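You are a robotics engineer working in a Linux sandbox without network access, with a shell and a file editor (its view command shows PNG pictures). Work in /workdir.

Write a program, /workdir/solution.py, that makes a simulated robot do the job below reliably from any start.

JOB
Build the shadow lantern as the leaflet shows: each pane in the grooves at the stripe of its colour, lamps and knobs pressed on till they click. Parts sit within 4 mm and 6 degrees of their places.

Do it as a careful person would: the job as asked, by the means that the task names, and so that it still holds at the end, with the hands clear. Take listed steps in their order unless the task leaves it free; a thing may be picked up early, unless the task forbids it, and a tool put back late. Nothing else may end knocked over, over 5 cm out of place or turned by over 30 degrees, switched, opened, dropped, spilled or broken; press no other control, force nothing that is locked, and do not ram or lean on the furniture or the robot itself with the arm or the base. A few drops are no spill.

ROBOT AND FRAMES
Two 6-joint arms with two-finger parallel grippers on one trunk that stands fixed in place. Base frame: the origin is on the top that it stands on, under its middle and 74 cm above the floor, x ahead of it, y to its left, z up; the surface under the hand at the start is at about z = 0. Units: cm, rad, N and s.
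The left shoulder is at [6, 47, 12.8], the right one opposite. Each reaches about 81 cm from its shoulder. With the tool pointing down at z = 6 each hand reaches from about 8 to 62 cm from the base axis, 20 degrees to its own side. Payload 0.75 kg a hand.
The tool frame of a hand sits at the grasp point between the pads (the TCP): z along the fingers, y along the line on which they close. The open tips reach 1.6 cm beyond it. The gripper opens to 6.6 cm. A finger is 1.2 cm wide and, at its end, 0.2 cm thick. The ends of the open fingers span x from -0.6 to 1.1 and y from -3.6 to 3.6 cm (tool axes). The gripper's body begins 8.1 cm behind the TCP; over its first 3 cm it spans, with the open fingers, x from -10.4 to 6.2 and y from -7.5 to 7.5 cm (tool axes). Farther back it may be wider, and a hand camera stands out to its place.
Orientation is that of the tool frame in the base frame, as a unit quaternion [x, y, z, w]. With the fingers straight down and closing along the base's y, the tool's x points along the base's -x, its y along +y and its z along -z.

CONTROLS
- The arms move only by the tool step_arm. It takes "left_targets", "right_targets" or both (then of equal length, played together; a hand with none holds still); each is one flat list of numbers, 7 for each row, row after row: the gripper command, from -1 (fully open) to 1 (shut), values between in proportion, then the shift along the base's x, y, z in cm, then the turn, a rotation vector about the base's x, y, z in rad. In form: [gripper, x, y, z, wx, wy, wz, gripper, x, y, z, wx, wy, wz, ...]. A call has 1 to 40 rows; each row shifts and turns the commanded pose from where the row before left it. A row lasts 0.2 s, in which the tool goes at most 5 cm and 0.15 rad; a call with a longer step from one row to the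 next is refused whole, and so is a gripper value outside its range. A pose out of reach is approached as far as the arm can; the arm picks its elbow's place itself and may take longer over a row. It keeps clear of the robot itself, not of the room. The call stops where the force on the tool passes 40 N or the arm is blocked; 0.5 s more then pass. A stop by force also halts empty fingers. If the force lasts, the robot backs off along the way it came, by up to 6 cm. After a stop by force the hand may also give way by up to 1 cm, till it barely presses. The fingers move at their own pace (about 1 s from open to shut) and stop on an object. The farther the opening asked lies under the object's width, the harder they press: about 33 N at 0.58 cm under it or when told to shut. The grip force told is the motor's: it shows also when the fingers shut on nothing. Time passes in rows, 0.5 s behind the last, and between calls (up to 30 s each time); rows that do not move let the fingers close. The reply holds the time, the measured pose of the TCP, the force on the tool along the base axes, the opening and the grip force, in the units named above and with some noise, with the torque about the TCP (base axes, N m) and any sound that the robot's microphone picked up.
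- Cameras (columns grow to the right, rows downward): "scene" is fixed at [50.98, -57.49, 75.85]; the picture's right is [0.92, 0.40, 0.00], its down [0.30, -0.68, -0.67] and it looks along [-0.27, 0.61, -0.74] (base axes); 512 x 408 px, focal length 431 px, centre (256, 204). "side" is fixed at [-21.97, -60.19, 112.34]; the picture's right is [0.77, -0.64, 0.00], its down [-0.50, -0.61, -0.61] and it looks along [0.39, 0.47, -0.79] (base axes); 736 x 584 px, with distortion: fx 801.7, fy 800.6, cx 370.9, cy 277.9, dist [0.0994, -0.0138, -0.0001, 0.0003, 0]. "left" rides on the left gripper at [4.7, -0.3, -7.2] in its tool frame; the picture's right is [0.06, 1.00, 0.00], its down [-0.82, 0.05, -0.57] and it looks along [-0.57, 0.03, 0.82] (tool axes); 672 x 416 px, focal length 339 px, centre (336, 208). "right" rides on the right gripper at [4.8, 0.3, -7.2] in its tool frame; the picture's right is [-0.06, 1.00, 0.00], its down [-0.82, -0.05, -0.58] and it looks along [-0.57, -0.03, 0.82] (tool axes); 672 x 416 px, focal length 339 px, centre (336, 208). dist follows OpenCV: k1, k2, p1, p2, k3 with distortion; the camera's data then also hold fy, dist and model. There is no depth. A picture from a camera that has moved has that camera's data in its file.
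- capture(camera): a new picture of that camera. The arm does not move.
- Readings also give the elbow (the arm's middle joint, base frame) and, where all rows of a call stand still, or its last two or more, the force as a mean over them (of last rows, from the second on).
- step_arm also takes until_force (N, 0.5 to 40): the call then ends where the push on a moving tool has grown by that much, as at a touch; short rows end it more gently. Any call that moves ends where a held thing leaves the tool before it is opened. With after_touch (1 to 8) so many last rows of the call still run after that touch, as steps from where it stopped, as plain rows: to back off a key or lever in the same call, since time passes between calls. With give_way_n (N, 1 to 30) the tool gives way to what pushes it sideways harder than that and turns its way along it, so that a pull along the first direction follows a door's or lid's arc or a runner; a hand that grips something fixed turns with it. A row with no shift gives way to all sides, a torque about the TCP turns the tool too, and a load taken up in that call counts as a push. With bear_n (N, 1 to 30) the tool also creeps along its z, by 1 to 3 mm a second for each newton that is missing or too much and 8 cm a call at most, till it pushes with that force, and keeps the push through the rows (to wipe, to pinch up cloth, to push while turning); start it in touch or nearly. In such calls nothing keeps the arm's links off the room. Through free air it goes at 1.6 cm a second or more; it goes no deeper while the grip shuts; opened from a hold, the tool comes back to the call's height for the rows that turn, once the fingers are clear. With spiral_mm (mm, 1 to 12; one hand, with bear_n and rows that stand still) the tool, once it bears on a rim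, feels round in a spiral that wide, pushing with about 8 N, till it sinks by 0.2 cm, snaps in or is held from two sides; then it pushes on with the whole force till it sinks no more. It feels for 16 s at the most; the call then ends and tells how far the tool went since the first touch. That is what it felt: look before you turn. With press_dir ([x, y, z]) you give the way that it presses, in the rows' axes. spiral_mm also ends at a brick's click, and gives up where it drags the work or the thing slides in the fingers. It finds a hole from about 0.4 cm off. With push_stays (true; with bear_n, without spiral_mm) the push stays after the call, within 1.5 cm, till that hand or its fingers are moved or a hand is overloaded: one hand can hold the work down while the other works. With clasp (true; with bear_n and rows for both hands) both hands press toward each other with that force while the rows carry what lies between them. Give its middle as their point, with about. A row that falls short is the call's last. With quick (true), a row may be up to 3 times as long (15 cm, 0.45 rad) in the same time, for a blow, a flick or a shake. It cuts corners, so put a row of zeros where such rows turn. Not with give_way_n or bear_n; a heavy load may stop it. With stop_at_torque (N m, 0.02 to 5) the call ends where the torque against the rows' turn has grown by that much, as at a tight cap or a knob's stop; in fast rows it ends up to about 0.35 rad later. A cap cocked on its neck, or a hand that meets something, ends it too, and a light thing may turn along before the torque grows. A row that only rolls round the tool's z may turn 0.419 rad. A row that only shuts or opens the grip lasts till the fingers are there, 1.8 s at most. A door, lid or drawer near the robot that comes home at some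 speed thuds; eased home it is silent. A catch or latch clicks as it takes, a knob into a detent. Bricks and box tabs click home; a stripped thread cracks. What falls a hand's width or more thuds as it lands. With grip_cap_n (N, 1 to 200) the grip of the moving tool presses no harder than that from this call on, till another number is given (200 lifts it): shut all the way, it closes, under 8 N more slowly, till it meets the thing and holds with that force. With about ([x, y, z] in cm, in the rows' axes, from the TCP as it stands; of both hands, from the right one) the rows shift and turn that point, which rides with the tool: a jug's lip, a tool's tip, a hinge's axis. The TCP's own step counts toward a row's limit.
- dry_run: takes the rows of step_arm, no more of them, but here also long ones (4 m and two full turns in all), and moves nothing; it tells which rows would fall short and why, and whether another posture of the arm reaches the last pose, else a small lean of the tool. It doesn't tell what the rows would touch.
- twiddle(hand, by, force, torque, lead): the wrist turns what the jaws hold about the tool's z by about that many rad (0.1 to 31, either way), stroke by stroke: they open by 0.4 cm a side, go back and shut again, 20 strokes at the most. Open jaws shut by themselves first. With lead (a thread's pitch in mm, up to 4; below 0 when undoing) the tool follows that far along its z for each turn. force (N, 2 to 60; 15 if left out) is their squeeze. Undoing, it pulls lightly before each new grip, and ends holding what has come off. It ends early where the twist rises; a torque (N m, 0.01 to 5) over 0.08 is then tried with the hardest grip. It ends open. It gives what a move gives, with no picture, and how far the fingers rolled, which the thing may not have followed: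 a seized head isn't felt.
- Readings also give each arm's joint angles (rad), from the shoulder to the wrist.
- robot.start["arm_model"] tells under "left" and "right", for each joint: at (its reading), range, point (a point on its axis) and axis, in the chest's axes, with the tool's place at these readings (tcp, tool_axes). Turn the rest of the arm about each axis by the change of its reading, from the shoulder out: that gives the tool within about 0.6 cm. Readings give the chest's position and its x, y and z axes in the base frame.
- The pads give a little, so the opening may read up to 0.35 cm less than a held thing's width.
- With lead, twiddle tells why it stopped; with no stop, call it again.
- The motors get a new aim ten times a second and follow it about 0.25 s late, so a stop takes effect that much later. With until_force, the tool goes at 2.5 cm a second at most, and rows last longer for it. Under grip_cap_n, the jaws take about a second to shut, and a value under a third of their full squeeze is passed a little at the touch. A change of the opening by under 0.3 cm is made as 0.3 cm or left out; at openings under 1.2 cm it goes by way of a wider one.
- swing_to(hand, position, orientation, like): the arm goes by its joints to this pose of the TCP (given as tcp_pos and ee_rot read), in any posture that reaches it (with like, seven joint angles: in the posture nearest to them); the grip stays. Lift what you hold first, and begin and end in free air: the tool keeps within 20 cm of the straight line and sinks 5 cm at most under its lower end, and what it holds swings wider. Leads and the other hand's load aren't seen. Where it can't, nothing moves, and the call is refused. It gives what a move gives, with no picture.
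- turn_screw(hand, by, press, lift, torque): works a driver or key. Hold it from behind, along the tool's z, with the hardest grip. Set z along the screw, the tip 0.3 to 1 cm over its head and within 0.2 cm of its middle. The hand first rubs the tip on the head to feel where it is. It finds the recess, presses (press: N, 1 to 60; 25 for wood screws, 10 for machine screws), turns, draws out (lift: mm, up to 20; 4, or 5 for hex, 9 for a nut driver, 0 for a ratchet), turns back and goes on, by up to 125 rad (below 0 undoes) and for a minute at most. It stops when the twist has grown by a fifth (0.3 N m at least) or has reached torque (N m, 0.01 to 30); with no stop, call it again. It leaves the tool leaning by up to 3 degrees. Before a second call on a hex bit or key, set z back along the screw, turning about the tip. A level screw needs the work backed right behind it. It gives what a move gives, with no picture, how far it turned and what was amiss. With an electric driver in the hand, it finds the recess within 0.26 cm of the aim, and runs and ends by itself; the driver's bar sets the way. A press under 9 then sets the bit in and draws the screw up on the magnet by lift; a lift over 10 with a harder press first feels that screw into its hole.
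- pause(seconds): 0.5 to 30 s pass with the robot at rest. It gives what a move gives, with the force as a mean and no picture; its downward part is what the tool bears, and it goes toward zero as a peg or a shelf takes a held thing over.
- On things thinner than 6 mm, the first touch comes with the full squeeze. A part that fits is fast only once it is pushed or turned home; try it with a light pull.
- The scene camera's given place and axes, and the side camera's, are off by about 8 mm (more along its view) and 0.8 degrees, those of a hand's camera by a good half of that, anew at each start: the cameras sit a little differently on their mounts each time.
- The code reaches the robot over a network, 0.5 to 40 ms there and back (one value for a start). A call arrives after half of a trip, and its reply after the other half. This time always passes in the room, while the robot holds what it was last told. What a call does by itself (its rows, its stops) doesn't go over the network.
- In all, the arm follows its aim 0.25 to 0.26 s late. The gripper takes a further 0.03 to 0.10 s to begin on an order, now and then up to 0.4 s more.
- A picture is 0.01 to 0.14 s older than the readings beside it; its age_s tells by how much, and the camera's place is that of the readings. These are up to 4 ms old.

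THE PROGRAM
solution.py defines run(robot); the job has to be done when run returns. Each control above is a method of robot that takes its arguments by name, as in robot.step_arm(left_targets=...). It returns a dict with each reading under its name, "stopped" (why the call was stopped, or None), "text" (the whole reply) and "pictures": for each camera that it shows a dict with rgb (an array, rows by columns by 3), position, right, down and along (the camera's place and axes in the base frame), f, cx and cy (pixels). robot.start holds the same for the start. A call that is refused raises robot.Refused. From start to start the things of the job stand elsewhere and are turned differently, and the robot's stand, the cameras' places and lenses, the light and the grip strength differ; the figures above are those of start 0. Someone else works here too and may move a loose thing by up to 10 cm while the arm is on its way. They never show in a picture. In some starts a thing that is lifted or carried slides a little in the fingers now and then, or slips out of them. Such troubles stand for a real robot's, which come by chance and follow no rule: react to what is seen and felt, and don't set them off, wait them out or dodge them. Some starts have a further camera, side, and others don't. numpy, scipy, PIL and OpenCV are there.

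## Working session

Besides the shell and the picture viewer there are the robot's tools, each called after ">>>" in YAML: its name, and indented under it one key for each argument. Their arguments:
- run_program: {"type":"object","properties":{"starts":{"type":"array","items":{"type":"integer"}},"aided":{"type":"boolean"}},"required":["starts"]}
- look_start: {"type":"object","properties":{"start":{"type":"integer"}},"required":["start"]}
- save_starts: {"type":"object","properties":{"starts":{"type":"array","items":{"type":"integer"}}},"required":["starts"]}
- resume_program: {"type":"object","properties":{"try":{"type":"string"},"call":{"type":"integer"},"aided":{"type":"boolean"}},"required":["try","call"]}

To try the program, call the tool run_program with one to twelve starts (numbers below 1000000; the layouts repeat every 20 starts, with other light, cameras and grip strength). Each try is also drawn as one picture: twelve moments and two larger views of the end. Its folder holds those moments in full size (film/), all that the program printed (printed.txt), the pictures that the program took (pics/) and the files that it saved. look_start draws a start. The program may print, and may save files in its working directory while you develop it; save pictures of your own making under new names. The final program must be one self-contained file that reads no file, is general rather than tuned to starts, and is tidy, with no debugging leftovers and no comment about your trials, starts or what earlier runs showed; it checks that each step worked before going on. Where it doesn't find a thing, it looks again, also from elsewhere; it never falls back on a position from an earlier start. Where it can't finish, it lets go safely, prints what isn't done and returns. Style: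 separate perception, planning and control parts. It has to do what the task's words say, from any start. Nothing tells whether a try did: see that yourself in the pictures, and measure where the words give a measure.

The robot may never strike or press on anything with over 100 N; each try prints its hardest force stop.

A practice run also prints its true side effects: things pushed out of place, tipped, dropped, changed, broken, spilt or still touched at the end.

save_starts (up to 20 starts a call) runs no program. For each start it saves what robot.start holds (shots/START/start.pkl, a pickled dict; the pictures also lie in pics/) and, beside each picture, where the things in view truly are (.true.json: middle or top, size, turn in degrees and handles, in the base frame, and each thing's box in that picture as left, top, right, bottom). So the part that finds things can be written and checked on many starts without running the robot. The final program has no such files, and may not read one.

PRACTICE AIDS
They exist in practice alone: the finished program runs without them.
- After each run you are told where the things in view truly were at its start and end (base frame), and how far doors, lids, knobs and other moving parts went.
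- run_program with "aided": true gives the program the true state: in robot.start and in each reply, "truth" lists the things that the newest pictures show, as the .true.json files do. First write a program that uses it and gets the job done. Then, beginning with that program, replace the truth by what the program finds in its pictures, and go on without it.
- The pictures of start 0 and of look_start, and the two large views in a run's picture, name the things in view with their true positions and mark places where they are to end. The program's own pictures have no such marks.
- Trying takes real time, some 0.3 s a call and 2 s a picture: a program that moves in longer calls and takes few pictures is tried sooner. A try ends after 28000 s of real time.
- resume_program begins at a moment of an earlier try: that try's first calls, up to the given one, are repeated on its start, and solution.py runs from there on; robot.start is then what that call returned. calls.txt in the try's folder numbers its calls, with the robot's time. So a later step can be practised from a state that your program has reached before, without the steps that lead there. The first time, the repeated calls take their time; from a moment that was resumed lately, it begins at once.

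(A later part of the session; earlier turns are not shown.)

```bash
cd /workdir; ls; ls src dev runs | head -120; wc -l src/*.py
```

```text
dev
mont.py
old
pics
runs
shots
solution.py
src
src_old1
src_old2
start0
summ.py
v
zoom.py
dev:
E.pkl
a1.py
a2.py
a4.py
a5.py
a6.py
build.py
c1.pkl
c1.py
c2.py
c3.py
c4.py
c5.py
c6.py
calls.py
e1.py
e2.py
e3.py
e4.py
ent.py
f1.py
hand.py
harness.py
j1.py
j2.py
k1.py
k2.py
k3.py
k4.py
k5.py
k6.py
k7.py
kin.py
lastpics.py
m1.pkl
m1.py
m2.py
m3.py
m4.py
m_base.py
m_finger.py
meas.py
p1.py
p2.py
p3.py
part.sh
r1.py
r2.py
sh.py
sum.py
t1.py
t2.py
t3.py
t4.py
t5.py
t6.py
t7.py
tailrun.sh
tt.py
util.py
v1.py
v2.py
x_exp.py
x_hand.py
x_id.py
x_id2.py
x_show.py
x_survey.py
xlib.py

runs:
003_start0
004_start16
005_start4
006_start11
006_start2
006_start7
007_start0
007_start11
007_start7
008_start0
009_start0
009_start17
009_start3
010_start0
011_start0
012_start0
013_start0
014_start0
014_start3
015_start0
016_start0
017_start0
018_start0
019_start0
020_start0
021_start0
022_start0
023_start0
024_start0
024_start1
024_start2
024_start3
025_start1
025_start2
025_start3
025_start4
026_start100
026_start105
026_start208
026_start211
027_start300
027_start303
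027_start306
027_start309
027_start312
027_start315
029_start300
029_start303
  150 src/a_geometry.py
  135 src/b_shapes.py
  135 src/c_parts.py
  360 src/d_fitting.py
  114 src/e_kit.py
  135 src/f_arm.py
  215 src/g_scene.py
  233 src/h_planning.py
  109 src/i_drive.py
  144 src/j_survey.py
  220 src/k_builder.py
  127 src/l_job.py
 2077 total
```

```bash
cd /workdir; cat src/a_geometry.py src/b_shapes.py src/c_parts.py
```

```text
import copy
import heapq
import itertools
from dataclasses import dataclass, replace
from functools import lru_cache, partial

import cv2
import numpy as np
from scipy.spatial import ConvexHull
from scipy.spatial.transform import Rotation

# ======================================================================================
# Geometry: rigid transforms are 4 x 4 matrices; lengths are in cm, angles in rad
# ======================================================================================

DEG = np.pi / 180
UP = np.array([0.0, 0.0, 1.0])


def rot(vector):
    return cv2.Rodrigues(np.asarray(vector, float))[0]


def rot_z(angle):
    c, s = np.cos(angle), np.sin(angle)
    return np.array([[c, -s, 0], [s, c, 0], [0, 0, 1]])


def rot_y(angle):
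    c, s = np.cos(angle), np.sin(angle)
    return np.array([[c, 0, s], [0, 1, 0], [-s, 0, c]])


def rotvec(R):
    return Rotation.from_matrix(R).as_rotvec()


def rigid(R=None, p=(0, 0, 0)):
    T = np.eye(4)
    T[:3, :3] = np.eye(3) if R is None else R
    T[:3, 3] = p
    return T


def upright(x=0.0, y=0.0, z=0.0, yaw=0.0):
    return rigid(rot_z(yaw), (x, y, z))


def inverse(T):
    return rigid(T[:3, :3].T, -T[:3, :3].T @ T[:3, 3])


def apply(T, points):
    return np.asarray(points, float) @ T[:3, :3].T + T[:3, 3]


def nudged(T, twist):
    """T shifted and turned in its own axes."""
    return T @ rigid(rot(twist[3:]), twist[:3])


def twist_between(A, B):
    """The twist that takes A to B, in A's axes."""
    D = inverse(A) @ B
    return np.r_[D[:3, 3], rotvec(D[:3, :3])]


def shifted(T, shift):
    """T shifted in its parent's axes."""
    return rigid(None, shift) @ T


def yaw_of(T):
    return np.arctan2(T[1, 0] - T[0, 1], T[0, 0] + T[1, 1])


def lean_of(T):
    return np.arccos(np.clip(T[2, 2], -1, 1))


def wrapped(angle, period=2 * np.pi):
    return (angle + period / 2) % period - period / 2


def unit(v):
    v = np.asarray(v, float)
    return v / (np.linalg.norm(v, axis=-1, keepdims=True) + 1e-12)


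def heading(azimuth):
    return np.array([np.cos(azimuth), np.sin(azimuth), 0.0])


def adjoint(T):
    """Turns a twist in T's own axes into the same motion in its parent's."""
    R, (x, y, z) = T[:3, :3], T[:3, 3]
    return np.block([[R, np.array([[0, -z, y], [z, 0, -x], [-y, x, 0]]) @ R], [np.zeros((3, 3)), R]])


class Solid:
    """The convex hull of up to 24 points."""

    def __init__(self, points):
        hull = ConvexHull(np.array(points, float))
        self.corners = hull.points[hull.vertices]
        self.planes = hull.equations[np.unique(hull.equations.round(5), axis=0, return_index=True)[1]]
        on = np.abs(self.corners @ self.planes[:, :3].T + self.planes[:, 3]) < 1e-4
        ends = np.argwhere(np.triu(on.astype(int) @ on.T >= 2, 1))
        edges = self.corners[ends[:, 0]] - self.corners[ends[:, 1]]
        self.edges = self._distinct(edges[np.argsort(-np.linalg.norm(edges, axis=1))], 5)
        self.normals = self._distinct(self.planes[:, :3], 9)

    @staticmethod
    def _distinct(ways, count):
        ways = unit(ways)
        return np.resize(ways[~np.triu(np.abs(ways @ ways.T) > 0.999, 1).any(0)], (count, 3))


class Hull:
    """Several solids, stacked for distance queries."""

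    def __init__(self, corners, normals, edges):
        self.corners, self.normals, self.edges = corners, normals, edges
        self.low, self.high = corners.min(1), corners.max(1)

    @classmethod
    def of(cls, solids):
        return cls(np.array([np.resize(s.corners, (24, 3)) for s in solids]),
                   np.array([s.normals for s in solids]), np.array([s.edges for s in solids]))

    @classmethod
    def joined(cls, hulls):
        return cls(*(np.concatenate([getattr(h, name) for h in hulls]) for name in ("corners", "normals", "edges")))

    def at(self, T):
        return Hull(apply(T, self.corners), self.normals @ T[:3, :3].T, self.edges @ T[:3, :3].T)

    def distance(self, other, limit):
        """The gap to another hull by separating axes; gaps over the limit read as the limit."""
        apart = np.maximum(self.low[:, None] - other.high, other.low - self.high[:, None])
        i, j = np.nonzero(apart.max(2) < limit)
        if not len(i):
            return limit
        skew = np.cross(self.edges[i][:, :, None], other.edges[j][:, None]).reshape(len(i), -1, 3)
        axes = np.concatenate([self.normals[i], other.normals[j], unit(skew + 1e-9)], 1).transpose(0, 2, 1)
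        a, b = self.corners[i] @ axes, other.corners[j] @ axes
        gaps = np.maximum(a.min(1) - b.max(1), b.min(1) - a.max(1)).max(1)
        return min(limit, np.maximum(gaps, np.linalg.norm(apart[i, j].clip(0), axis=1) - 9 * (gaps < 0)).min())




# ======================================================================================
# Perception 1: shapes, as sampled edges and convex solids
# ======================================================================================

# How the inner side of an edge differs from the outer one: weights on log R, G, B, and on any change at all.
ANY, BRIGHT, DARK, RED, YELLOW, WARM, GOLD = range(7)
CONTRASTS = np.array([[0, 0, 0, 2], [1.4, 0.9, 0, 0], [-1.4, -0.9, 0, 0], [3, -3, 0, 0], [1, 2, -3, 0],
                      [3, 0, -3, 0], [1, 2, -3, 0.7]], np.float32)
EDGE_STEP = 0.2


class Shape:
    """Edges that show in pictures, and convex solids that hide what lies behind them."""

    def __init__(self, glossy=False):
        self.glossy, self.scale = glossy, np.ones(3)
        self.rows, self.cones, self.solids = [], [], []

    def _edge(self, at, along, inward, face_a, face_b, kind, length):
        columns = [np.broadcast_to(np.asarray(c, float), np.shape(at)) for c in (at, along, inward, face_a, face_b)]
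        self.rows.append(np.c_[np.hstack(columns), np.full(len(at), kind), np.full(len(at), length / len(at))])

    def line(self, a, b, face_a, face_b, kind, inward=None, step=EDGE_STEP):
        """An edge between two faces, seen where it is an outline; with one face, a marking."""
        a, b = np.array(a, float), np.array(b, float)
        length = np.linalg.norm(b - a)
        count = max(2, round(length / step))
        trim = min(0.1 / length, 0.2)
        at = a + np.linspace(trim, 1 - trim, count)[:, None] * (b - a)
        inward = -np.add(face_a, face_b) if inward is None else inward
        self._edge(at, unit(b - a), inward, face_a, face_b, kind, length)

    def patch(self, corners, face, kind, step=EDGE_STEP):
        corners = np.array(corners, float)
        for a, b in zip(corners, np.roll(corners, -1, 0)):
            self.line(a, b, face, face, kind, corners.mean(0) - (a + b) / 2, step)

    def flat_patch(self, x, y, z, half_x, half_y, kind):
        self.patch([(x + i * half_x, y + j * half_y, z) for i, j in ((1, 1), (-1, 1), (-1, -1), (1, -1))], UP, kind)

    def ring(self, x, y, z, radius, face_a, face_b, kind, inward=None):
        """A level circle; its faces are given as (outward, upward) normals."""
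        count = int(np.clip(round(radius * 6) * 6, 18, 90))
        angle = np.arange(count) * 2 * np.pi / count
        out = np.c_[np.cos(angle), np.sin(angle), 0 * angle]
        a, b = (face[0] * out + face[1] * UP for face in (face_a, face_b))
        if inward is None:
            inward = -out if np.allclose(face_a, face_b) else -(a + b)
        self._edge((x, y, z) + radius * out, np.cross(UP, out), inward, a, b, kind, 2 * np.pi * radius)

    def spot(self, x, y, z, radius, kind):
        self.ring(x, y, z, radius, (0, 1), (0, 1), kind)

    def band(self, low, high, radius, kind):
        for z, inward in ((low, UP), (high, -UP)):
            self.ring(0, 0, z, radius, (1, 0), (1, 0), kind, inward)

    def solid(self, points):
        self.solids.append(Solid(points))

    def box(self, low, high, kind=None, opaque=True, step=EDGE_STEP):
        ends = np.array([low, high], float)
        if opaque:
            self.solid(list(itertools.product(*ends.T)))
        if kind is None:
            return
        for axis, i, j in itertools.product(range(3), (0, 1), (0, 1)):
            u, v = (axis + 1) % 3, (axis + 2) % 3
            a = ends[0].copy()
            a[u], a[v] = ends[i, u], ends[j, v]
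            b = a.copy()
            b[axis] = ends[1, axis]
            self.line(a, b, np.eye(3)[u] * (2 * i - 1), np.eye(3)[v] * (2 * j - 1), kind, step=step)

    def turned(self, profile, kind, x=0.0, y=0.0, opaque=True):
        """A convex body of revolution with flat ends; the profile lists (radius, z) upward."""
        profile = np.array(profile, float)
        slopes = np.diff(profile, axis=0)
        faces = [(0, -1), *unit(np.c_[slopes[:, 1], -slopes[:, 0]]), (0, 1)]
        if kind is not None:
            for (radius, z), below, above in zip(profile, faces, faces[1:]):
                self.ring(x, y, z, radius, below, above, kind)
            self.cones += [(x, y, a, b, face, kind) for a, b, face in zip(profile, profile[1:], faces[1:])]
        if opaque:
            around = [1.04 * heading(k * np.pi / 4) for k in range(8)]
            self.solid([(x, y, z) + radius * way for radius, z in profile for way in around])

    def done(self):
        self.rows = np.vstack(self.rows) if self.rows else np.zeros((0, 17))
        self.corners = np.vstack([solid.corners for solid in self.solids])
        self.hull = Hull.of(self.solids)
        return self

    @classmethod
    def joined(cls, placed):
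        """One shape made of others, each upright in its place."""
        whole = cls()
        for shape, T in placed:
            ways = shape.rows[:, 3:15].reshape(-1, 3) @ T[:3, :3].T
            whole.rows.append(np.c_[apply(T, shape.rows[:, :3]), ways.reshape(-1, 12), shape.rows[:, 15:]])
            whole.cones += [(*apply(T, (x, y, 0))[:2], a + (0, T[2, 3]), b + (0, T[2, 3]), *rest)
                            for x, y, a, b, *rest in shape.cones]
            whole.solids += [Solid(apply(T, solid.corners)) for solid in shape.solids]
        return whole.done()

    def outline(self, eye):
        """Rows of (point, tangent, inward, kind, length) and whether each faces the eye."""
        rows, eye = self.rows, eye / self.scale
        sight = unit(eye - rows[:, :3])
        a, b = (rows[:, 9:12] * sight).sum(1), (rows[:, 12:15] * sight).sum(1)
        marking = (rows[:, 9:12] == rows[:, 12:15]).all(1)
        grazing = 0.2 if self.glossy else 0.03
        parts = [rows[:, [0, 1, 2, 3, 4, 5, 6, 7, 8, 15, 16]]]
        shown = [np.where(marking, a > 0.12, (np.minimum(a, b) < 0) & (np.maximum(a, b) > grazing))]
        for x, y, low, high, face, kind in self.cones:
            to_eye = eye - (x, y, low[1])
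            cosine = (face[0] * low[0] - face[1] * to_eye[2]) / (face[0] * np.hypot(*to_eye[:2]) + 1e-9)
            length = np.linalg.norm(high - low)
            count = max(2, round(length / EDGE_STEP))
            radius, z = (low + ((np.arange(count) + 0.5) / count)[:, None] * (high - low)).T
            for side in (1, -1):
                out = heading(np.arctan2(to_eye[1], to_eye[0]) + side * np.arccos(np.clip(cosine, -1, 1)))
                at = (x, y, 0) + np.outer(radius, out) + np.outer(z, UP)
                rest = np.r_[unit(at[-1] - at[0]), -out, kind, length / count]
                parts.append(np.c_[at, np.tile(rest, (count, 1))])
                shown.append(np.full(count, abs(cosine) < 0.95))
        return np.vstack(parts) * np.r_[self.scale, np.ones(8)], np.concatenate(shown)

    def squashed(self, share):
        """The shape pressed along its y to that share of its width."""
        shape = copy.copy(self)
        shape.scale = np.array([1 + D["sx"] * (1 - share), share, 1])
        return shape


# ======================================================================================
# Perception 2: the kit and the gripper
# ======================================================================================

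D = dict(k0=0.66, kz0=0.58, kz1=1.02, kz2=1.7, k3=0.58, kz3=2.08, kz4=2.42, h=2.4, b0=0.18, s0=5.600, s1=6.760, sl=3.650, c=4.910, w=0.920, px=1.760, bz=2.78, br=0.730, pz=3.800, pr=0.290, pt=0.200, hr=0.600, lr=0.725, lz=1.24, lb=0.69, lz2=2.47, lr3=0.45, lz3=2.76, wr=2.81, wh=1.02, wb=0.700, wo=0.270, whh=1.000, dr=2.92, dh=6.400, db=0.800, dt=7.000, do=0.3, d1=0.42, d2=5.61, dw=0.38, sx=0.2, sg=0.12, sr=0.600, sz=10.56, sp=0.25, st0=12.68, sp1=0.15, st=12.85, ow=0.877, oz=12.680, og=0.225, op=0.300, opz=14.520, ot=14.850, otr=0.100, aw=4.35, ah=10.72, at=0.145, ay=2.43, az=3.755, ad=1.08, ar=0.81, sc=0.3, fw=6.060, fi=3.900, fh=0.780, fr=0.355, fc=4.900, kr=0.74, kz=0.41, kb=0.850, kc=1.200, rx=9.000, ry=5.400, rz=2.600, qx=1.610, qy=9.770, qz=2.400, bw=1.390, bh=2.450, tx0=-15.000, tx1=15.000, ty0=-12.500, ty1=12.500, tz=1.200)


def base_shape(D=D):
    shape = Shape(glossy=True)
    h = D["h"]
    shape.box((-7, -7, D["b0"]), (7, 7, h), DARK, step=0.3)
    for s in (1, -1):
        shape.flat_patch(s * (D["s0"] + D["s1"]) / 2, 0, h, (D["s1"] - D["s0"]) / 2, D["sl"], YELLOW)
        shape.flat_patch(0, s * (D["s0"] + D["s1"]) / 2, h, D["sl"], (D["s1"] - D["s0"]) / 2, RED)
        for t in (1, -1):
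            shape.flat_patch(s * D["c"], t * D["c"], h, D["w"], D["w"], DARK)
        shape.turned([(D["br"], h), (D["br"], D["bz"])], BRIGHT, s * D["px"])
        shape.turned([(D["pr"], D["bz"]), (D["pr"], D["pz"])], None, s * D["px"])
    shape.spot(0, 0, h, D["hr"], DARK)
    return shape.done()


def lamp_shape(D=D):
    shape = Shape()
    shape.turned([(D["lr"], 0), (D["lb"], D["lz2"]), (D["lr3"], D["lz3"])], BRIGHT)
    shape.ring(0, 0, D["lz"], D["lr"], (1, 0), (1, 0), YELLOW, UP)
    return shape.done()


def wheel_shape(D=D):
    shape = Shape()
    shape.turned([(D["wr"], 0), (D["wr"], D["wh"])], YELLOW)
    shape.spot(0, 0, D["wh"], D["wb"], ANY)
    return shape.done()


def drum_shape(D=D):
    shape = Shape()
    shape.turned([(D["dr"], 0), (D["dr"], D["dh"])], ANY)
    shape.band(D["d1"], D["d1"] + D["dw"], D["dr"], RED)
    shape.band(D["d2"], D["d2"] + D["dw"], D["dr"], RED)
    shape.turned([(D["db"], D["dh"]), (D["db"], D["dt"])], ANY)
    shape.spot(0, 0, D["dt"], D["do"], DARK)
    return shape.done()


def spindle_shape(D=D):
    shape = Shape()
    shape.turned([(D["sr"] - 0.12, 0), (D["sr"], 0.12), (D["sr"], D["sz"])], ANY)
    shape.turned([(D["sp"], D["sz"]), (D["sp"], D["st0"]), (D["sp1"], D["st"])], ANY)
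    return shape.done()


def post_shape(D=D):
    shape = Shape(glossy=True)
    w = D["ow"]
    shape.box((-w, -w, 0), (w, w, D["oz"]), RED)
    for k, side in itertools.product(range(4), (1, -1)):
        out, across = heading(k * np.pi / 2), side * heading((k + 1) * np.pi / 2)
        foot = w * out + D["og"] * across
        shape.line(foot + 1.9 * UP, foot + D["oz"] * UP, out - 0.0 * across, out - 0.0 * across, BRIGHT, across, 0.4)
    shape.turned([(D["op"], D["oz"]), (D["op"], D["opz"]), (D["otr"], D["ot"])], ANY)
    return shape.done()


def pane_shape(kind, print_kind, D=D):
    shape = Shape()
    shape.box((-D["at"], -D["aw"], 0), (D["at"], D["aw"], D["ah"]), kind)
    blossoms = [(0, 0, 1, 30)] + [(y * D["ay"], z * D["az"], D["sc"], 15) for y, z in itertools.product((1, -1), repeat=2)]
    for (y, z, scale, count), side in itertools.product(blossoms, (1, -1)):
        angle = np.arange(count) * 2 * np.pi / count
        off = wrapped(angle, 2 * np.pi / 5)
        radius = scale * (D["ad"] * np.cos(off) + np.sqrt(D["ar"] ** 2 - (D["ad"] * np.sin(off)) ** 2))
        outline = np.c_[0 * angle, radius * np.sin(angle), radius * np.cos(angle)] + (side * D["at"], y, z + D["ah"] / 2)
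        shape.patch(outline, (side, 0, 0), print_kind)
    return shape.done()


def frame_shape(D=D):
    shape = Shape(glossy=True)
    w, i, h = D["fw"], D["fi"], D["fh"]
    shape.box((-w, -w, 0), (w, w, h), RED, opaque=False)
    for k in range(4):
        R = rot_z(k * np.pi / 2)
        out = R[:, 0]
        shape.solid([R @ p for p in itertools.product((i, w), (-w, w), (0, h))])
        shape.line(R @ (i, -i, h), R @ (i, i, h), UP, -out, RED)
        shape.line(R @ (i, -i, 0), R @ (i, i, 0), -UP, -out, RED)
        shape.spot(*R @ (D["fc"], D["fc"], h), D["fr"], DARK)
    return shape.done()


def knob_shape(D=D):
    shape = Shape()
    shape.turned([(D["kr"], 0), (D["kr"], D["kz"])], GOLD)
    shape.turned([(D["k0"], D["kz0"]), (D["kb"], D["kz1"]), (D["kb"], D["kz2"]), (D["k3"], D["kz3"]), (0.1, D["kz4"])], GOLD, opaque=False)
    shape.turned([(0.78, 0.7), (0.78, 1.8), (0.2, 2.45)], None)
    return shape.done()


def block_shape(x, y, z):
    shape = Shape()
    shape.box((-x, -y, 0), (x, y, z), ANY, step=0.4)
    return shape.done()


def finger_shape(side):
    """A finger in the tool's frame, with its tip's inner face at y = 0."""
    shape = Shape()
    flip = np.array([1, side, 1])
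    near, far = np.array([0.92, 0, 1.7]) * flip, np.array([-0.06, 0, 1.7]) * flip
    facing = unit((1, 0, -1.5))
    shape.line(near, far, facing, facing, DARK, -UP + side * np.array([0, 1, 0]), 0.1)
    shape.line(far, (-1.79, 0.476, -2.9) * flip, facing, facing, DARK, (0, side, 0))
    shape.line((0.92, 0.181, 1.7) * flip, (1.444, 1.31, -0.9) * flip, facing, facing, DARK, (0, -side, -1))
    shape.solid(np.array([(0.92, 0, 1.7), (-0.06, 0, 1.7), (0.92, 0.18, 1.7), (-0.06, 0.18, 1.7),
                          (2.12, 0.6, -4.2), (2.12, 2.8, -4.2), (-2.28, 0.6, -4.2), (-2.28, 2.8, -4.2)]) * flip)
    shape.box(*np.sort(np.array([(-2.4, 0.2, -7.4), (2.4, 2.9, -3.9)]) * flip, 0))
    return shape.done()


def boxes_shape(*boxes):
    shape = Shape()
    for low, high in boxes:
        shape.box(low, high)
    return shape.done()


FINGERS = {side: finger_shape(side) for side in (1, -1)}
PALM = boxes_shape(((-2.2, -7.6, -10), (2.2, 7.6, -7.0)), ((-2.8, -2.9, -22.5), (3.2, 2.9, -10)),
                   ((2, -1.7, -9.8), (6.3, 1.7, -6.6)), ((-10.6, -2.6, -14.5), (-2.8, 2.6, -9.3)))
FOREARM = boxes_shape(((-2.8, -3.2, -33), (2.8, 3.2, 2)))
ELBOW = boxes_shape(((-8, -5.2, -8), (2.5, 5.2, 2.5)))
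```

```bash
cd /workdir; cat src/d_fitting.py src/e_kit.py
```

```text
# ======================================================================================
# Perception 3: one joint belief about all poses, corrected by the edges in pictures
# ======================================================================================

class Pose:
    """A link in a chain of rigid transforms."""

    def __init__(self, T):
        self.T = self.mean = T


def composed(chain):
    T = np.eye(4)
    for pose in chain:
        T = T @ pose.T
    return T


def spread(shift, rise, lean, turn):
    """Standard deviations for a pose whose z is upright: cm, cm, degrees, degrees."""
    return np.array([shift, shift, rise, lean * DEG, lean * DEG, turn * DEG])


class Belief:
    """The uncertain poses, with the joint covariance of their twists."""

    def __init__(self):
        self.poses, self.cov = [], np.zeros((0, 0))

    def _span(self, pose):
        return 6 * self.poses.index(pose) + np.arange(6)

    def add(self, T, deviations):
        self.poses.append(Pose(T))
        self.cov = np.pad(self.cov, (0, 6))
        self.loosen(self.poses[-1], deviations)
        return self.poses[-1]

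    def drop(self, pose):
        if pose in self.poses:
            span = self._span(pose)
            self.cov = np.delete(np.delete(self.cov, span, 0), span, 1)
            self.poses.remove(pose)

    def loosen(self, pose, deviations):
        span = self._span(pose)
        self.cov[span, span] += np.square(deviations)

    def sensitivity(self, viewer, chain):
        """How a chain's end moves against a viewer's, in its own axes, with all the twists."""
        result = np.zeros((6, len(self.cov)))
        from_world = inverse(composed(chain))
        for poses, sign in ((chain, 1), (viewer, -1)):
            T = from_world
            for pose in poses:
                T = T @ pose.T
                if pose in self.poses:
                    result[:, self._span(pose)] += sign * adjoint(T)
        return result

    def try_out(self, twists):
        for pose, twist in zip(self.poses, np.reshape(twists, (-1, 6))):
            pose.T = nudged(pose.mean, twist)

    def revert(self):
        for pose in self.poses:
            pose.T = pose.mean

    def accept(self, fit):
        self.try_out(fit.twists)
        self.cov = self.informed(fit.information)
        for pose in self.poses:
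            pose.mean = pose.T

    def informed(self, information):
        cov = np.linalg.solve(np.eye(len(self.cov)) + self.cov @ information, self.cov)
        return (cov + cov.T) / 2


class Item:
    """A shape at the end of a chain of poses. It is fitted, or it only hides others."""

    def __init__(self, shape, chain, fitted=True, margin=0.1, owner=None):
        self.shape, self.chain, self.fitted, self.margin, self.owner = shape, tuple(chain), fitted, margin, owner

    @property
    def T(self):
        return composed(self.chain)


class Shot:
    """A picture, the chain of poses that leads to its camera, and the items it may show."""

    def __init__(self, picture, chain, items=()):
        self.rgb = None
        if "rgb" in picture:
            self.rgb = np.asarray(picture["rgb"], np.float32)
            self.log = np.log(cv2.GaussianBlur(self.rgb, (0, 0), 1.3) + 14)
        self.focal, self.centre = picture["f"], np.array([picture["cx"], picture["cy"]]) - 0.5
        self.size = 2 * self.centre + 1
        self.chain, self.items = tuple(chain), list(items)
        self.freeze()

    def freeze(self):
        """Notes where the camera and the items are by the present poses."""
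        self.T = composed(self.chain)
        self.placed = {item: inverse(self.T) @ item.T for item in self.items}

    def pixels(self, seen):
        return seen[..., :2] / np.maximum(seen[..., 2:], 1e-3) * self.focal + self.centre

    def project(self, points):
        return self.pixels(apply(inverse(self.T), points))

    def inside(self, pixels, border=3):
        return ((pixels > border) & (pixels < self.size - 1 - border)).all(-1)

    def hidden(self, seen, owner=None):
        """Which of these points, in the camera's frame, lie behind some item."""
        result, ways = np.zeros(len(seen), bool), unit(seen)
        for item, T in self.placed.items():
            low, high = item.shape.hull.low.min(0), item.shape.hull.high.max(0)
            middle, bound = apply(T, (low + high) / 2), np.linalg.norm(high - low) / 2 + item.margin
            near = np.flatnonzero(~result & (middle @ middle - (ways @ middle) ** 2 < bound ** 2))
            rays, eye = seen[near] @ T[:3, :3], -T[:3, 3] @ T[:3, :3]
            for solid in item.shape.solids if len(near) else ():
                planes = solid.planes
                room = (-0.05 if item is owner else item.margin) - planes[:, 3] - planes[:, :3] @ eye
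                speed = rays @ planes[:, :3].T + 1e-12
                when = room / speed
                enter = np.where(speed < 0, when, 0).max(1)
                result[near[enter < np.where(speed > 0, when, 1).min(1).clip(max=1)]] = True
        return result


def sample(image, points):
    points = np.asarray(points, np.float32)
    return cv2.remap(image, points[..., 0], points[..., 1], cv2.INTER_LINEAR, borderMode=cv2.BORDER_REPLICATE)


class Contour:
    """The visible edge points of one item in one shot, and where the picture has them."""

    BIAS = np.array([0.35, 0.15, 0.15])  # px, common to all points: across the edges, rightward, downward

    def __init__(self, shot, item, gap=3.5, framed=True):
        self.shot, self.item = shot, item
        T = shot.placed[item]
        rows, shown = item.shape.outline(inverse(T)[:3, 3])
        seen = apply(T, rows[:, :3])
        pixel = shot.pixels(seen)
        along, inward = (shot.pixels(seen + 0.01 * rows[:, k:k + 3] @ T[:3, :3].T) - pixel for k in (3, 6))
        length = np.linalg.norm(along, axis=1) * 100 * rows[:, 10]
        index = np.flatnonzero(shown & (seen[:, 2] > 2) & (shot.inside(pixel) | (not framed)))
        index = index[np.diff(np.cumsum(np.minimum(length[index], gap)) // gap, prepend=0) > 0]
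        self.index = index = index[~shot.hidden(seen[index], item)]
        self.points, self.kind = rows[index, :3], rows[index, 9].astype(int)
        self.pixel, self.along = pixel[index], unit(along[index])
        normal = self.along[:, ::-1] * (1, -1)
        self.normal = normal * np.sign((normal * inward[index]).sum(1, keepdims=True) + 1e-12)
        self.target, self.quality = self.pixel, np.zeros(len(index))

    def __len__(self):
        return len(self.index)

    def contrast(self, inner, outer):
        """How well the log colours on both sides suit each point's kind, from -1 to 1."""
        change, weights = inner - outer, CONTRASTS[self.kind]
        signed, loose = (change @ weights[:, :3, None])[..., 0], weights[:, 3] > 0
        signed[loose] = np.maximum(signed[loose], weights[loose, 3:] * np.linalg.norm(change[loose], axis=-1))
        return np.tanh(signed * 1.5)

    def support(self, at, span):
        """The contrast found with the points at these pixels, given as points x trials x 2."""
        normal = span * self.normal[:, None]
        return self.contrast(sample(self.shot.log, at + normal), sample(self.shot.log, at - normal))

    def match(self, reach):
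        """Finds the best edge across each point, within about reach pixels."""
        steps = np.arange(-np.ceil(reach) - 4, np.ceil(reach) + 5)
        across = self.pixel[:, None] + steps[:, None] * self.normal[:, None]
        colour = sum(sample(self.shot.rgb, across + k * self.along[:, None]) for k in (-1.5, -0.5, 0.5, 1.5)) / 4
        slope = np.linalg.norm(colour[:, 2:] - colour[:, :-2], axis=2) / 2
        before, peak, after = slope[:, :-2], slope[:, 1:-1], slope[:, 2:]
        log = np.log(colour + 14)
        quality = self.contrast(log[:, 3:-1] + log[:, 4:], log[:, 1:-3] + log[:, :-4]).clip(0)
        quality *= (peak >= before) & (peak > after)
        quality *= np.clip((peak - 2) / 5, 0, 1)
        place = steps[2:-2] + 0.5 * (before - after) / np.minimum(before - 2 * peak + after, -1e-6)
        best = (quality * np.sqrt(peak) * np.exp(-np.minimum((place / reach) ** 2, 30))).argmax(1)
        rows = np.arange(len(best))
        self.quality = quality[rows, best]
        self.target = self.pixel + (place[rows, best] * (self.quality > 0))[:, None] * self.normal

    def flow(self):
        """The derivatives of the points' pixels by the item's twist."""
        T = self.shot.placed[self.item]
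        seen = apply(T, self.points)
        lens = np.zeros((len(seen), 2, 3))
        lens[:, 0, 0] = lens[:, 1, 1] = 1
        lens[:, :, 2] = -seen[:, :2] / seen[:, 2:]
        lens = lens @ T[:3, :3] * (self.shot.focal / seen[:, 2, None, None])
        return np.concatenate([lens, np.cross(self.points[:, None], lens)], 2)

    def misses(self):
        return ((self.target - self.shot.pixels(apply(self.shot.placed[self.item], self.points))) * self.normal).sum(1)

    def evidence(self, weight):
        """The information on the item's twist and the pull on it, less what a bias would explain."""
        slope = np.c_[np.einsum("nj,njk->nk", self.normal, self.flow()), np.ones(len(self)), self.normal]
        both = slope.T @ (weight[:, None] * np.c_[slope, self.misses()])
        both = both[:6] - both[:6, 6:9] @ np.linalg.solve(both[6:, 6:9] + np.diag(self.BIAS ** -2), both[6:])
        return both[:, :6], both[:, 9]

    def hits(self):
        """For each point, how surely the picture has its edge where the fit puts it."""
        return np.minimum(self.quality * 2, 1) * (np.abs(self.misses()) < 1.4)


def contours_of(shots, gap=3.5):
    for shot in shots:
        shot.freeze()
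    found = [Contour(shot, item, gap) for shot in shots for item in shot.items if item.fitted]
    return [contour for contour in found if len(contour) > 3]


class Fit:
    """Finds the twists that lay the items' edges on those in the shots; the belief stays as it is."""

    def __init__(self, belief, shots, reaches=(6, 3.5, 2, 1.5), twists=None):
        self.twists = np.zeros(len(belief.cov)) if twists is None else twists
        belief.try_out(self.twists)
        for reach in reaches:
            self.contours = contours_of(shots)
            links = [belief.sensitivity(c.shot.chain, c.item.chain) for c in self.contours]
            for contour in self.contours:
                contour.match(reach)
            for scale in (reach, reach / 2, max(reach / 3, 0.6)):
                self._step(belief, links, scale)
                for shot in shots:
                    shot.freeze()
        self.hits = [contour.hits() for contour in self.contours]
        self.score = sum(hits.sum() for hits in self.hits) - self.strain
        belief.revert()

    def _step(self, belief, links, scale):
        count = len(self.twists)
        self.information, pull = np.zeros((count, count)), np.zeros(count)
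        for contour, link in zip(self.contours, links):
            weight = contour.quality / (1 + (contour.misses() / scale) ** 2) ** 1.5 / max(scale, 0.8) ** 2
            information, push = contour.evidence(weight)
            self.information += link.T @ information @ link
            pull += link.T @ push
        force = np.linalg.solve(np.eye(count) + self.information @ belief.cov, pull + self.information @ self.twists)
        self.twists = belief.cov @ force
        self.strain = force @ self.twists
        belief.try_out(self.twists)

    def share(self, *owners):
        """The share of these owners' visible edge points that were found, and their count."""
        hits = np.concatenate([[]] + [h for c, h in zip(self.contours, self.hits) if c.item.owner in owners])
        return (hits.mean() if len(hits) else 0.0), len(hits)


def search(belief, shots):
    """Like Fit, but first sweeps the poses over all that the belief allows."""
    contours = contours_of(shots, gap=8)
    if not contours:
        return Fit(belief, shots, (1.5,))
    values, vectors = np.linalg.eigh(belief.cov)
    root = vectors * np.sqrt(values.clip(0))
    flows = [c.flow() @ (belief.sensitivity(c.shot.chain, c.item.chain) @ root) for c in contours]
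    across = np.concatenate([np.einsum("nj,njk->nk", c.normal, flow) for c, flow in zip(contours, flows)])
    _, sizes, ways = np.linalg.svd(across / np.sqrt(len(across)), full_matrices=False)
    sizes, ways = sizes[:4], ways[:4]
    pitch = 2.2
    while np.prod(2 * (3 * sizes // pitch) + 1) > 9000:
        pitch *= 1.1
    grid = [np.arange(-(3 * size // pitch), 3 * size // pitch + 1) * pitch / max(size, 1e-6) for size in sizes]
    trials = np.array(list(itertools.product(*grid)))
    trials = trials[np.linalg.norm(trials, axis=1) < 3.3]
    support = -0.5 * np.square(trials).sum(1)
    for contour, flow in zip(contours, flows):
        at = contour.pixel[:, None] + (flow @ ways.T @ trials.T).transpose(0, 2, 1)
        support += (contour.support(at, max(2, pitch * 0.7)) * contour.shot.inside(at, 0)).sum(0)
    fits = []
    while len(fits) < 3 and np.isfinite(support.max()):
        k = support.argmax()
        fits.append(Fit(belief, shots, (max(5, pitch * 1.5), 3), root @ (ways.T @ trials[k])))
        taken = np.linalg.norm((trials - trials[k]) * sizes, axis=1) < 2.2 * pitch
        support[taken | (support < 0.7 * support[k])] = -np.inf
    return Fit(belief, shots, (3, 2, 1.5), max(fits, key=lambda fit: fit.score).twists)


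def search_from(pose, twists, belief, shots):
    """Like search, but begun anew with one pose moved by each of these twists; the best beginning stays."""
    results = []
    for T in [nudged(pose.mean, twist) for twist in twists]:
        pose.T = pose.mean = T
        results.append((search(belief, shots), T))
    fit, pose.mean = max(results, key=lambda result: result[0].score)
    belief.revert()
    return fit


def search_with_jump(pose, deviations, belief, shots):
    """Like search, but where the shots speak for it, one pose is allowed to have jumped."""
    steady, cov = search(belief, shots), belief.cov.copy()
    belief.loosen(pose, deviations)
    jumped = search(belief, shots)
    print("      jump %.1f %.1f" % (steady.score, jumped.score), end="")  # DBG
    if jumped.score > steady.score + 7:
        return jumped
    belief.cov = cov
    return steady


def sweep(shots, shape, rest, period, area, pitch):
    """Where in the area a shape may be in its resting pose, by the shots' edges: (x, y, yaw), the best first."""
    reach = np.linalg.norm(apply(rest, shape.corners)[:, :2], axis=1).max()
    yaws = np.linspace(0, period, int(period * reach / pitch / 1.3) + 1, endpoint=False)
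    tile = int(8 / pitch)
    xs, ys = (low + pitch * np.arange(-((low - high) // (pitch * tile)) * tile) for low, high in area)
    votes, counts = np.zeros((2, len(xs), len(ys), len(yaws)))
    for shot in shots:
        shot.freeze()
        rows, columns = np.mgrid[0:shot.size[1]:4, 0:shot.size[0]:4]
        rays = np.dstack([(np.dstack([columns, rows]) - shot.centre) / shot.focal, np.ones(rows.shape)])
        clear = ~shot.hidden(rays.reshape(-1, 3) * 14).reshape(rows.shape)
        clear = np.pad(clear[1:-1, 1:-1], 1).astype(np.float32)
        alone = copy.copy(shot)
        for i, j in itertools.product(range(0, len(xs), tile), range(0, len(ys), tile)):
            spots = np.array(list(itertools.product(xs[i:i + tile], ys[j:j + tile], [0])))
            middle = spots.mean(0)
            depth = apply(inverse(shot.T), middle)[2]
            if not 8 < depth < 60 or not shot.inside(shot.project(middle), -(4 + reach / 2) * shot.focal / depth):
                continue
            shifts = ((spots - middle) @ shot.T[:3, :3]).astype(np.float32)
            for k, yaw in enumerate(yaws):
                item = Item(shape, [Pose(upright(*middle, yaw) @ rest)])
                alone.items = [item]
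                alone.freeze()
                contour = Contour(alone, item, max(0.25, reach / 6) * shot.focal / depth, framed=False)
                if len(contour) < 4:
                    continue
                at = shot.pixels(apply(alone.placed[item], contour.points).astype(np.float32)[:, None] + shifts)
                shown = sample(clear, at / 4)
                support = contour.support(at, max(2.0, 0.7 * pitch * shot.focal / depth))
                votes[i:i + tile, j:j + tile, k] += (support * shown).mean(0).reshape(tile, tile)
                counts[i:i + tile, j:j + tile, k] += shown.mean(0).reshape(tile, tile)
    score = votes / (counts + 0.6)
    for _ in range(12):
        i, j, k = np.unravel_index(score.argmax(), score.shape)
        if score[i, j, k] < 0.15:
            return
        yield xs[i], ys[j], yaws[k], score[i, j, k]
        near = np.hypot(*np.meshgrid(xs - xs[i], ys - ys[j], indexing="ij")) < max(1.0, reach / 4)
        score[near[:, :, None] & (np.abs(wrapped(yaws - yaws[k], period or 1)) < 15 * DEG)] = 0


# ======================================================================================
# The kit: how each kind of part rests, is held and is seated
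# ======================================================================================

TRAY = 0.4
DECK = 2.4
CORNER = 4.91


@dataclass(eq=False)
class Kind:
    name: str
    shape: Shape
    hand: str
    period: float        # the turn that leaves it the same; 0 for a round part
    rest: float          # the height of its foot as the kit comes
    lift: float = 0      # how far it must rise to come free
    width: float = 0     # between the pads
    pinches: tuple = ()  # (x, y, z, azimuth) of the points where it may be held
    tip: float = 0       # the height of the point that finds the seat
    entry: float = 0     # how far over its seat it first meets the rim
    clear: float = 0     # how far over its seat it may come in from the side
    perch: float = 1.1   # how far over the rim it is measured, clear of all that stands beside its way in
    squeeze: float = 200
    soft: bool = False   # it gives in the grip
    press: float = 0     # the most that its click may take, in N
    host: object = None  # the kind of part that it is set on, if not the base
    span: float = 0      # from its axis to the points that must find the seat

    @property
    def opening(self):
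        return min(OPEN, self.width + 1.6)

    @property
    def release(self):
        return min(OPEN, self.width + 1.0)

    @property
    def home(self):
        """How far over its seat it may seem to stop, before any pressing, and yet be in."""
        return 0.45 if self.press else 0.3

    @property
    def lying(self):
        """Its pose on the table when it has fallen over, about its middle."""
        return rigid(rot_y(np.pi / 2), (-self.shape.corners[:, 2].max() / 2, 0, self.width / 2))

    @property
    def lever(self):
        return abs(self.pinches[0][2] - self.tip) + self.span

    @property
    def grip_doubt(self):
        """How far it may sit from its planned place between the pads; a long part pivots more easily."""
        return np.array([0.15, 0.04, 0.15, 0.008, 0.008 + 0.003 * self.lever, 0.008])

    @property
    def gauge(self):
        """Turns a twist of the part into errors in cm that matter at its seat."""
        sway = adjoint(rigid(None, -self.tip * UP))
        return np.diag([1, 1, 0.3, 1.0, 1.0, self.span]) @ sway


BASE = Kind("base", base_shape(), "right", np.pi, 0)
LAMP = Kind("lamp", lamp_shape(), "right", 0, TRAY, 2.0, 1.4, ((0, 0, 1.6, 0),), 0, 0.93, 2.6, press=45)
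SPINDLE = Kind("spindle", spindle_shape(), "right", 0, 0.7, 3.2, 1.2, ((0, 0, 9.4, 0),), 0, 1.72, 6.2)
DRUM = Kind("drum", drum_shape(), "right", 0, TRAY, 2.0, 5.8, ((0, 0, 5.2, 0),), 6.4, 2.0, 9.6, squeeze=8, soft=True, host=SPINDLE)
WHEEL = Kind("vane wheel", wheel_shape(), "right", 0, 1.2, 2.0, 5.6, ((0, 0, 0.6, 0),), 0, 1.4, 3.0, squeeze=8, host=SPINDLE)
POST = Kind("post", post_shape(), "left", np.pi / 2, 0.7, 3.2, 1.76, ((0, 0, 11.2, 0), (0, 0, 11.9, 0)), 0, 1.71, 3.4, span=0.9)
PANE_PINCHES = tuple((0, y, 9.6, np.pi / 2) for y in (0, 1.5, -1.5))
RED_PANE = Kind("red pane", pane_shape(RED, BRIGHT), "right", np.pi, 0.7, 3.4, 0.3, PANE_PINCHES, 0, 10.9, 14.2, perch=2.9, span=4.3, host=POST)
YELLOW_PANE = replace(RED_PANE, name="yellow pane", shape=pane_shape(YELLOW, DARK))
FRAME = Kind("top frame", frame_shape(), "left", np.pi / 2, 1.15, 2.5, 2.16,
             ((-4.98, 0, 0.5, np.pi / 2), (4.98, 0, 0.5, np.pi / 2)), 0, 2.03, 3.5, span=6.9, host=POST)
KNOB = Kind("knob", knob_shape(), "left", 0, TRAY, 3.5, 1.7, ((0, 0, 1.35, 0),), 0, 1.28, 2.7, press=45, host=POST)

CORNERS = [(x * CORNER, y * CORNER) for x, y in itertools.product((1, -1), repeat=2)]

# The leaflet's steps in their order: each lists kinds of parts with their seats on the base.
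LEAFLET = [
    [(LAMP, upright(x, 0, 2.87)) for x in (1.76, -1.76)],
    [(SPINDLE, upright(z=0.68))],
    [(DRUM, upright(z=5.08))],
    [(WHEEL, upright(z=12.08))],
    [(POST, upright(x, y, 0.69)) for x, y in CORNERS],
    [((YELLOW_PANE, RED_PANE)[k % 2], upright(yaw=k * np.pi / 2) @ upright(CORNER, 0, 2.5)) for k in range(4)],
    [(FRAME, upright(z=13.47))],
    [(KNOB, upright(x, y, 14.22)) for x, y in CORNERS],
]


@dataclass(eq=False)
class Stand:
    """A wooden block that holds parts upright in a row of slots."""
    name: str
    shape: Shape
    hand: str
    period: float
    kinds: tuple
    slots: list
    filler: Shape  # what any of its parts looks like
    pinches = ()

    def filled(self):
        whole = Shape.joined([(self.shape, np.eye(4))] + [(self.filler, slot) for slot in self.slots])
        return Kind(self.name, whole, self.hand, self.period, TRAY)


ROW = [upright(x, 0, 0.3) for x in (-7.5, -2.5, 2.5, 7.5)]
PANE_RACK = Stand("pane rack", block_shape(9, 5.4, 2.2), "right", np.pi, (RED_PANE, YELLOW_PANE), ROW, pane_shape(WARM, ANY))
POST_RACK = Stand("post rack", block_shape(9.77, 1.61, 2.0), "left", np.pi, (POST,), ROW, POST.shape)
SPINDLE_BLOCK = Stand("spindle block", block_shape(1.39, 1.39, 2.05), "right", np.pi / 2, (SPINDLE,), [upright(z=0.3)], SPINDLE.shape)
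```

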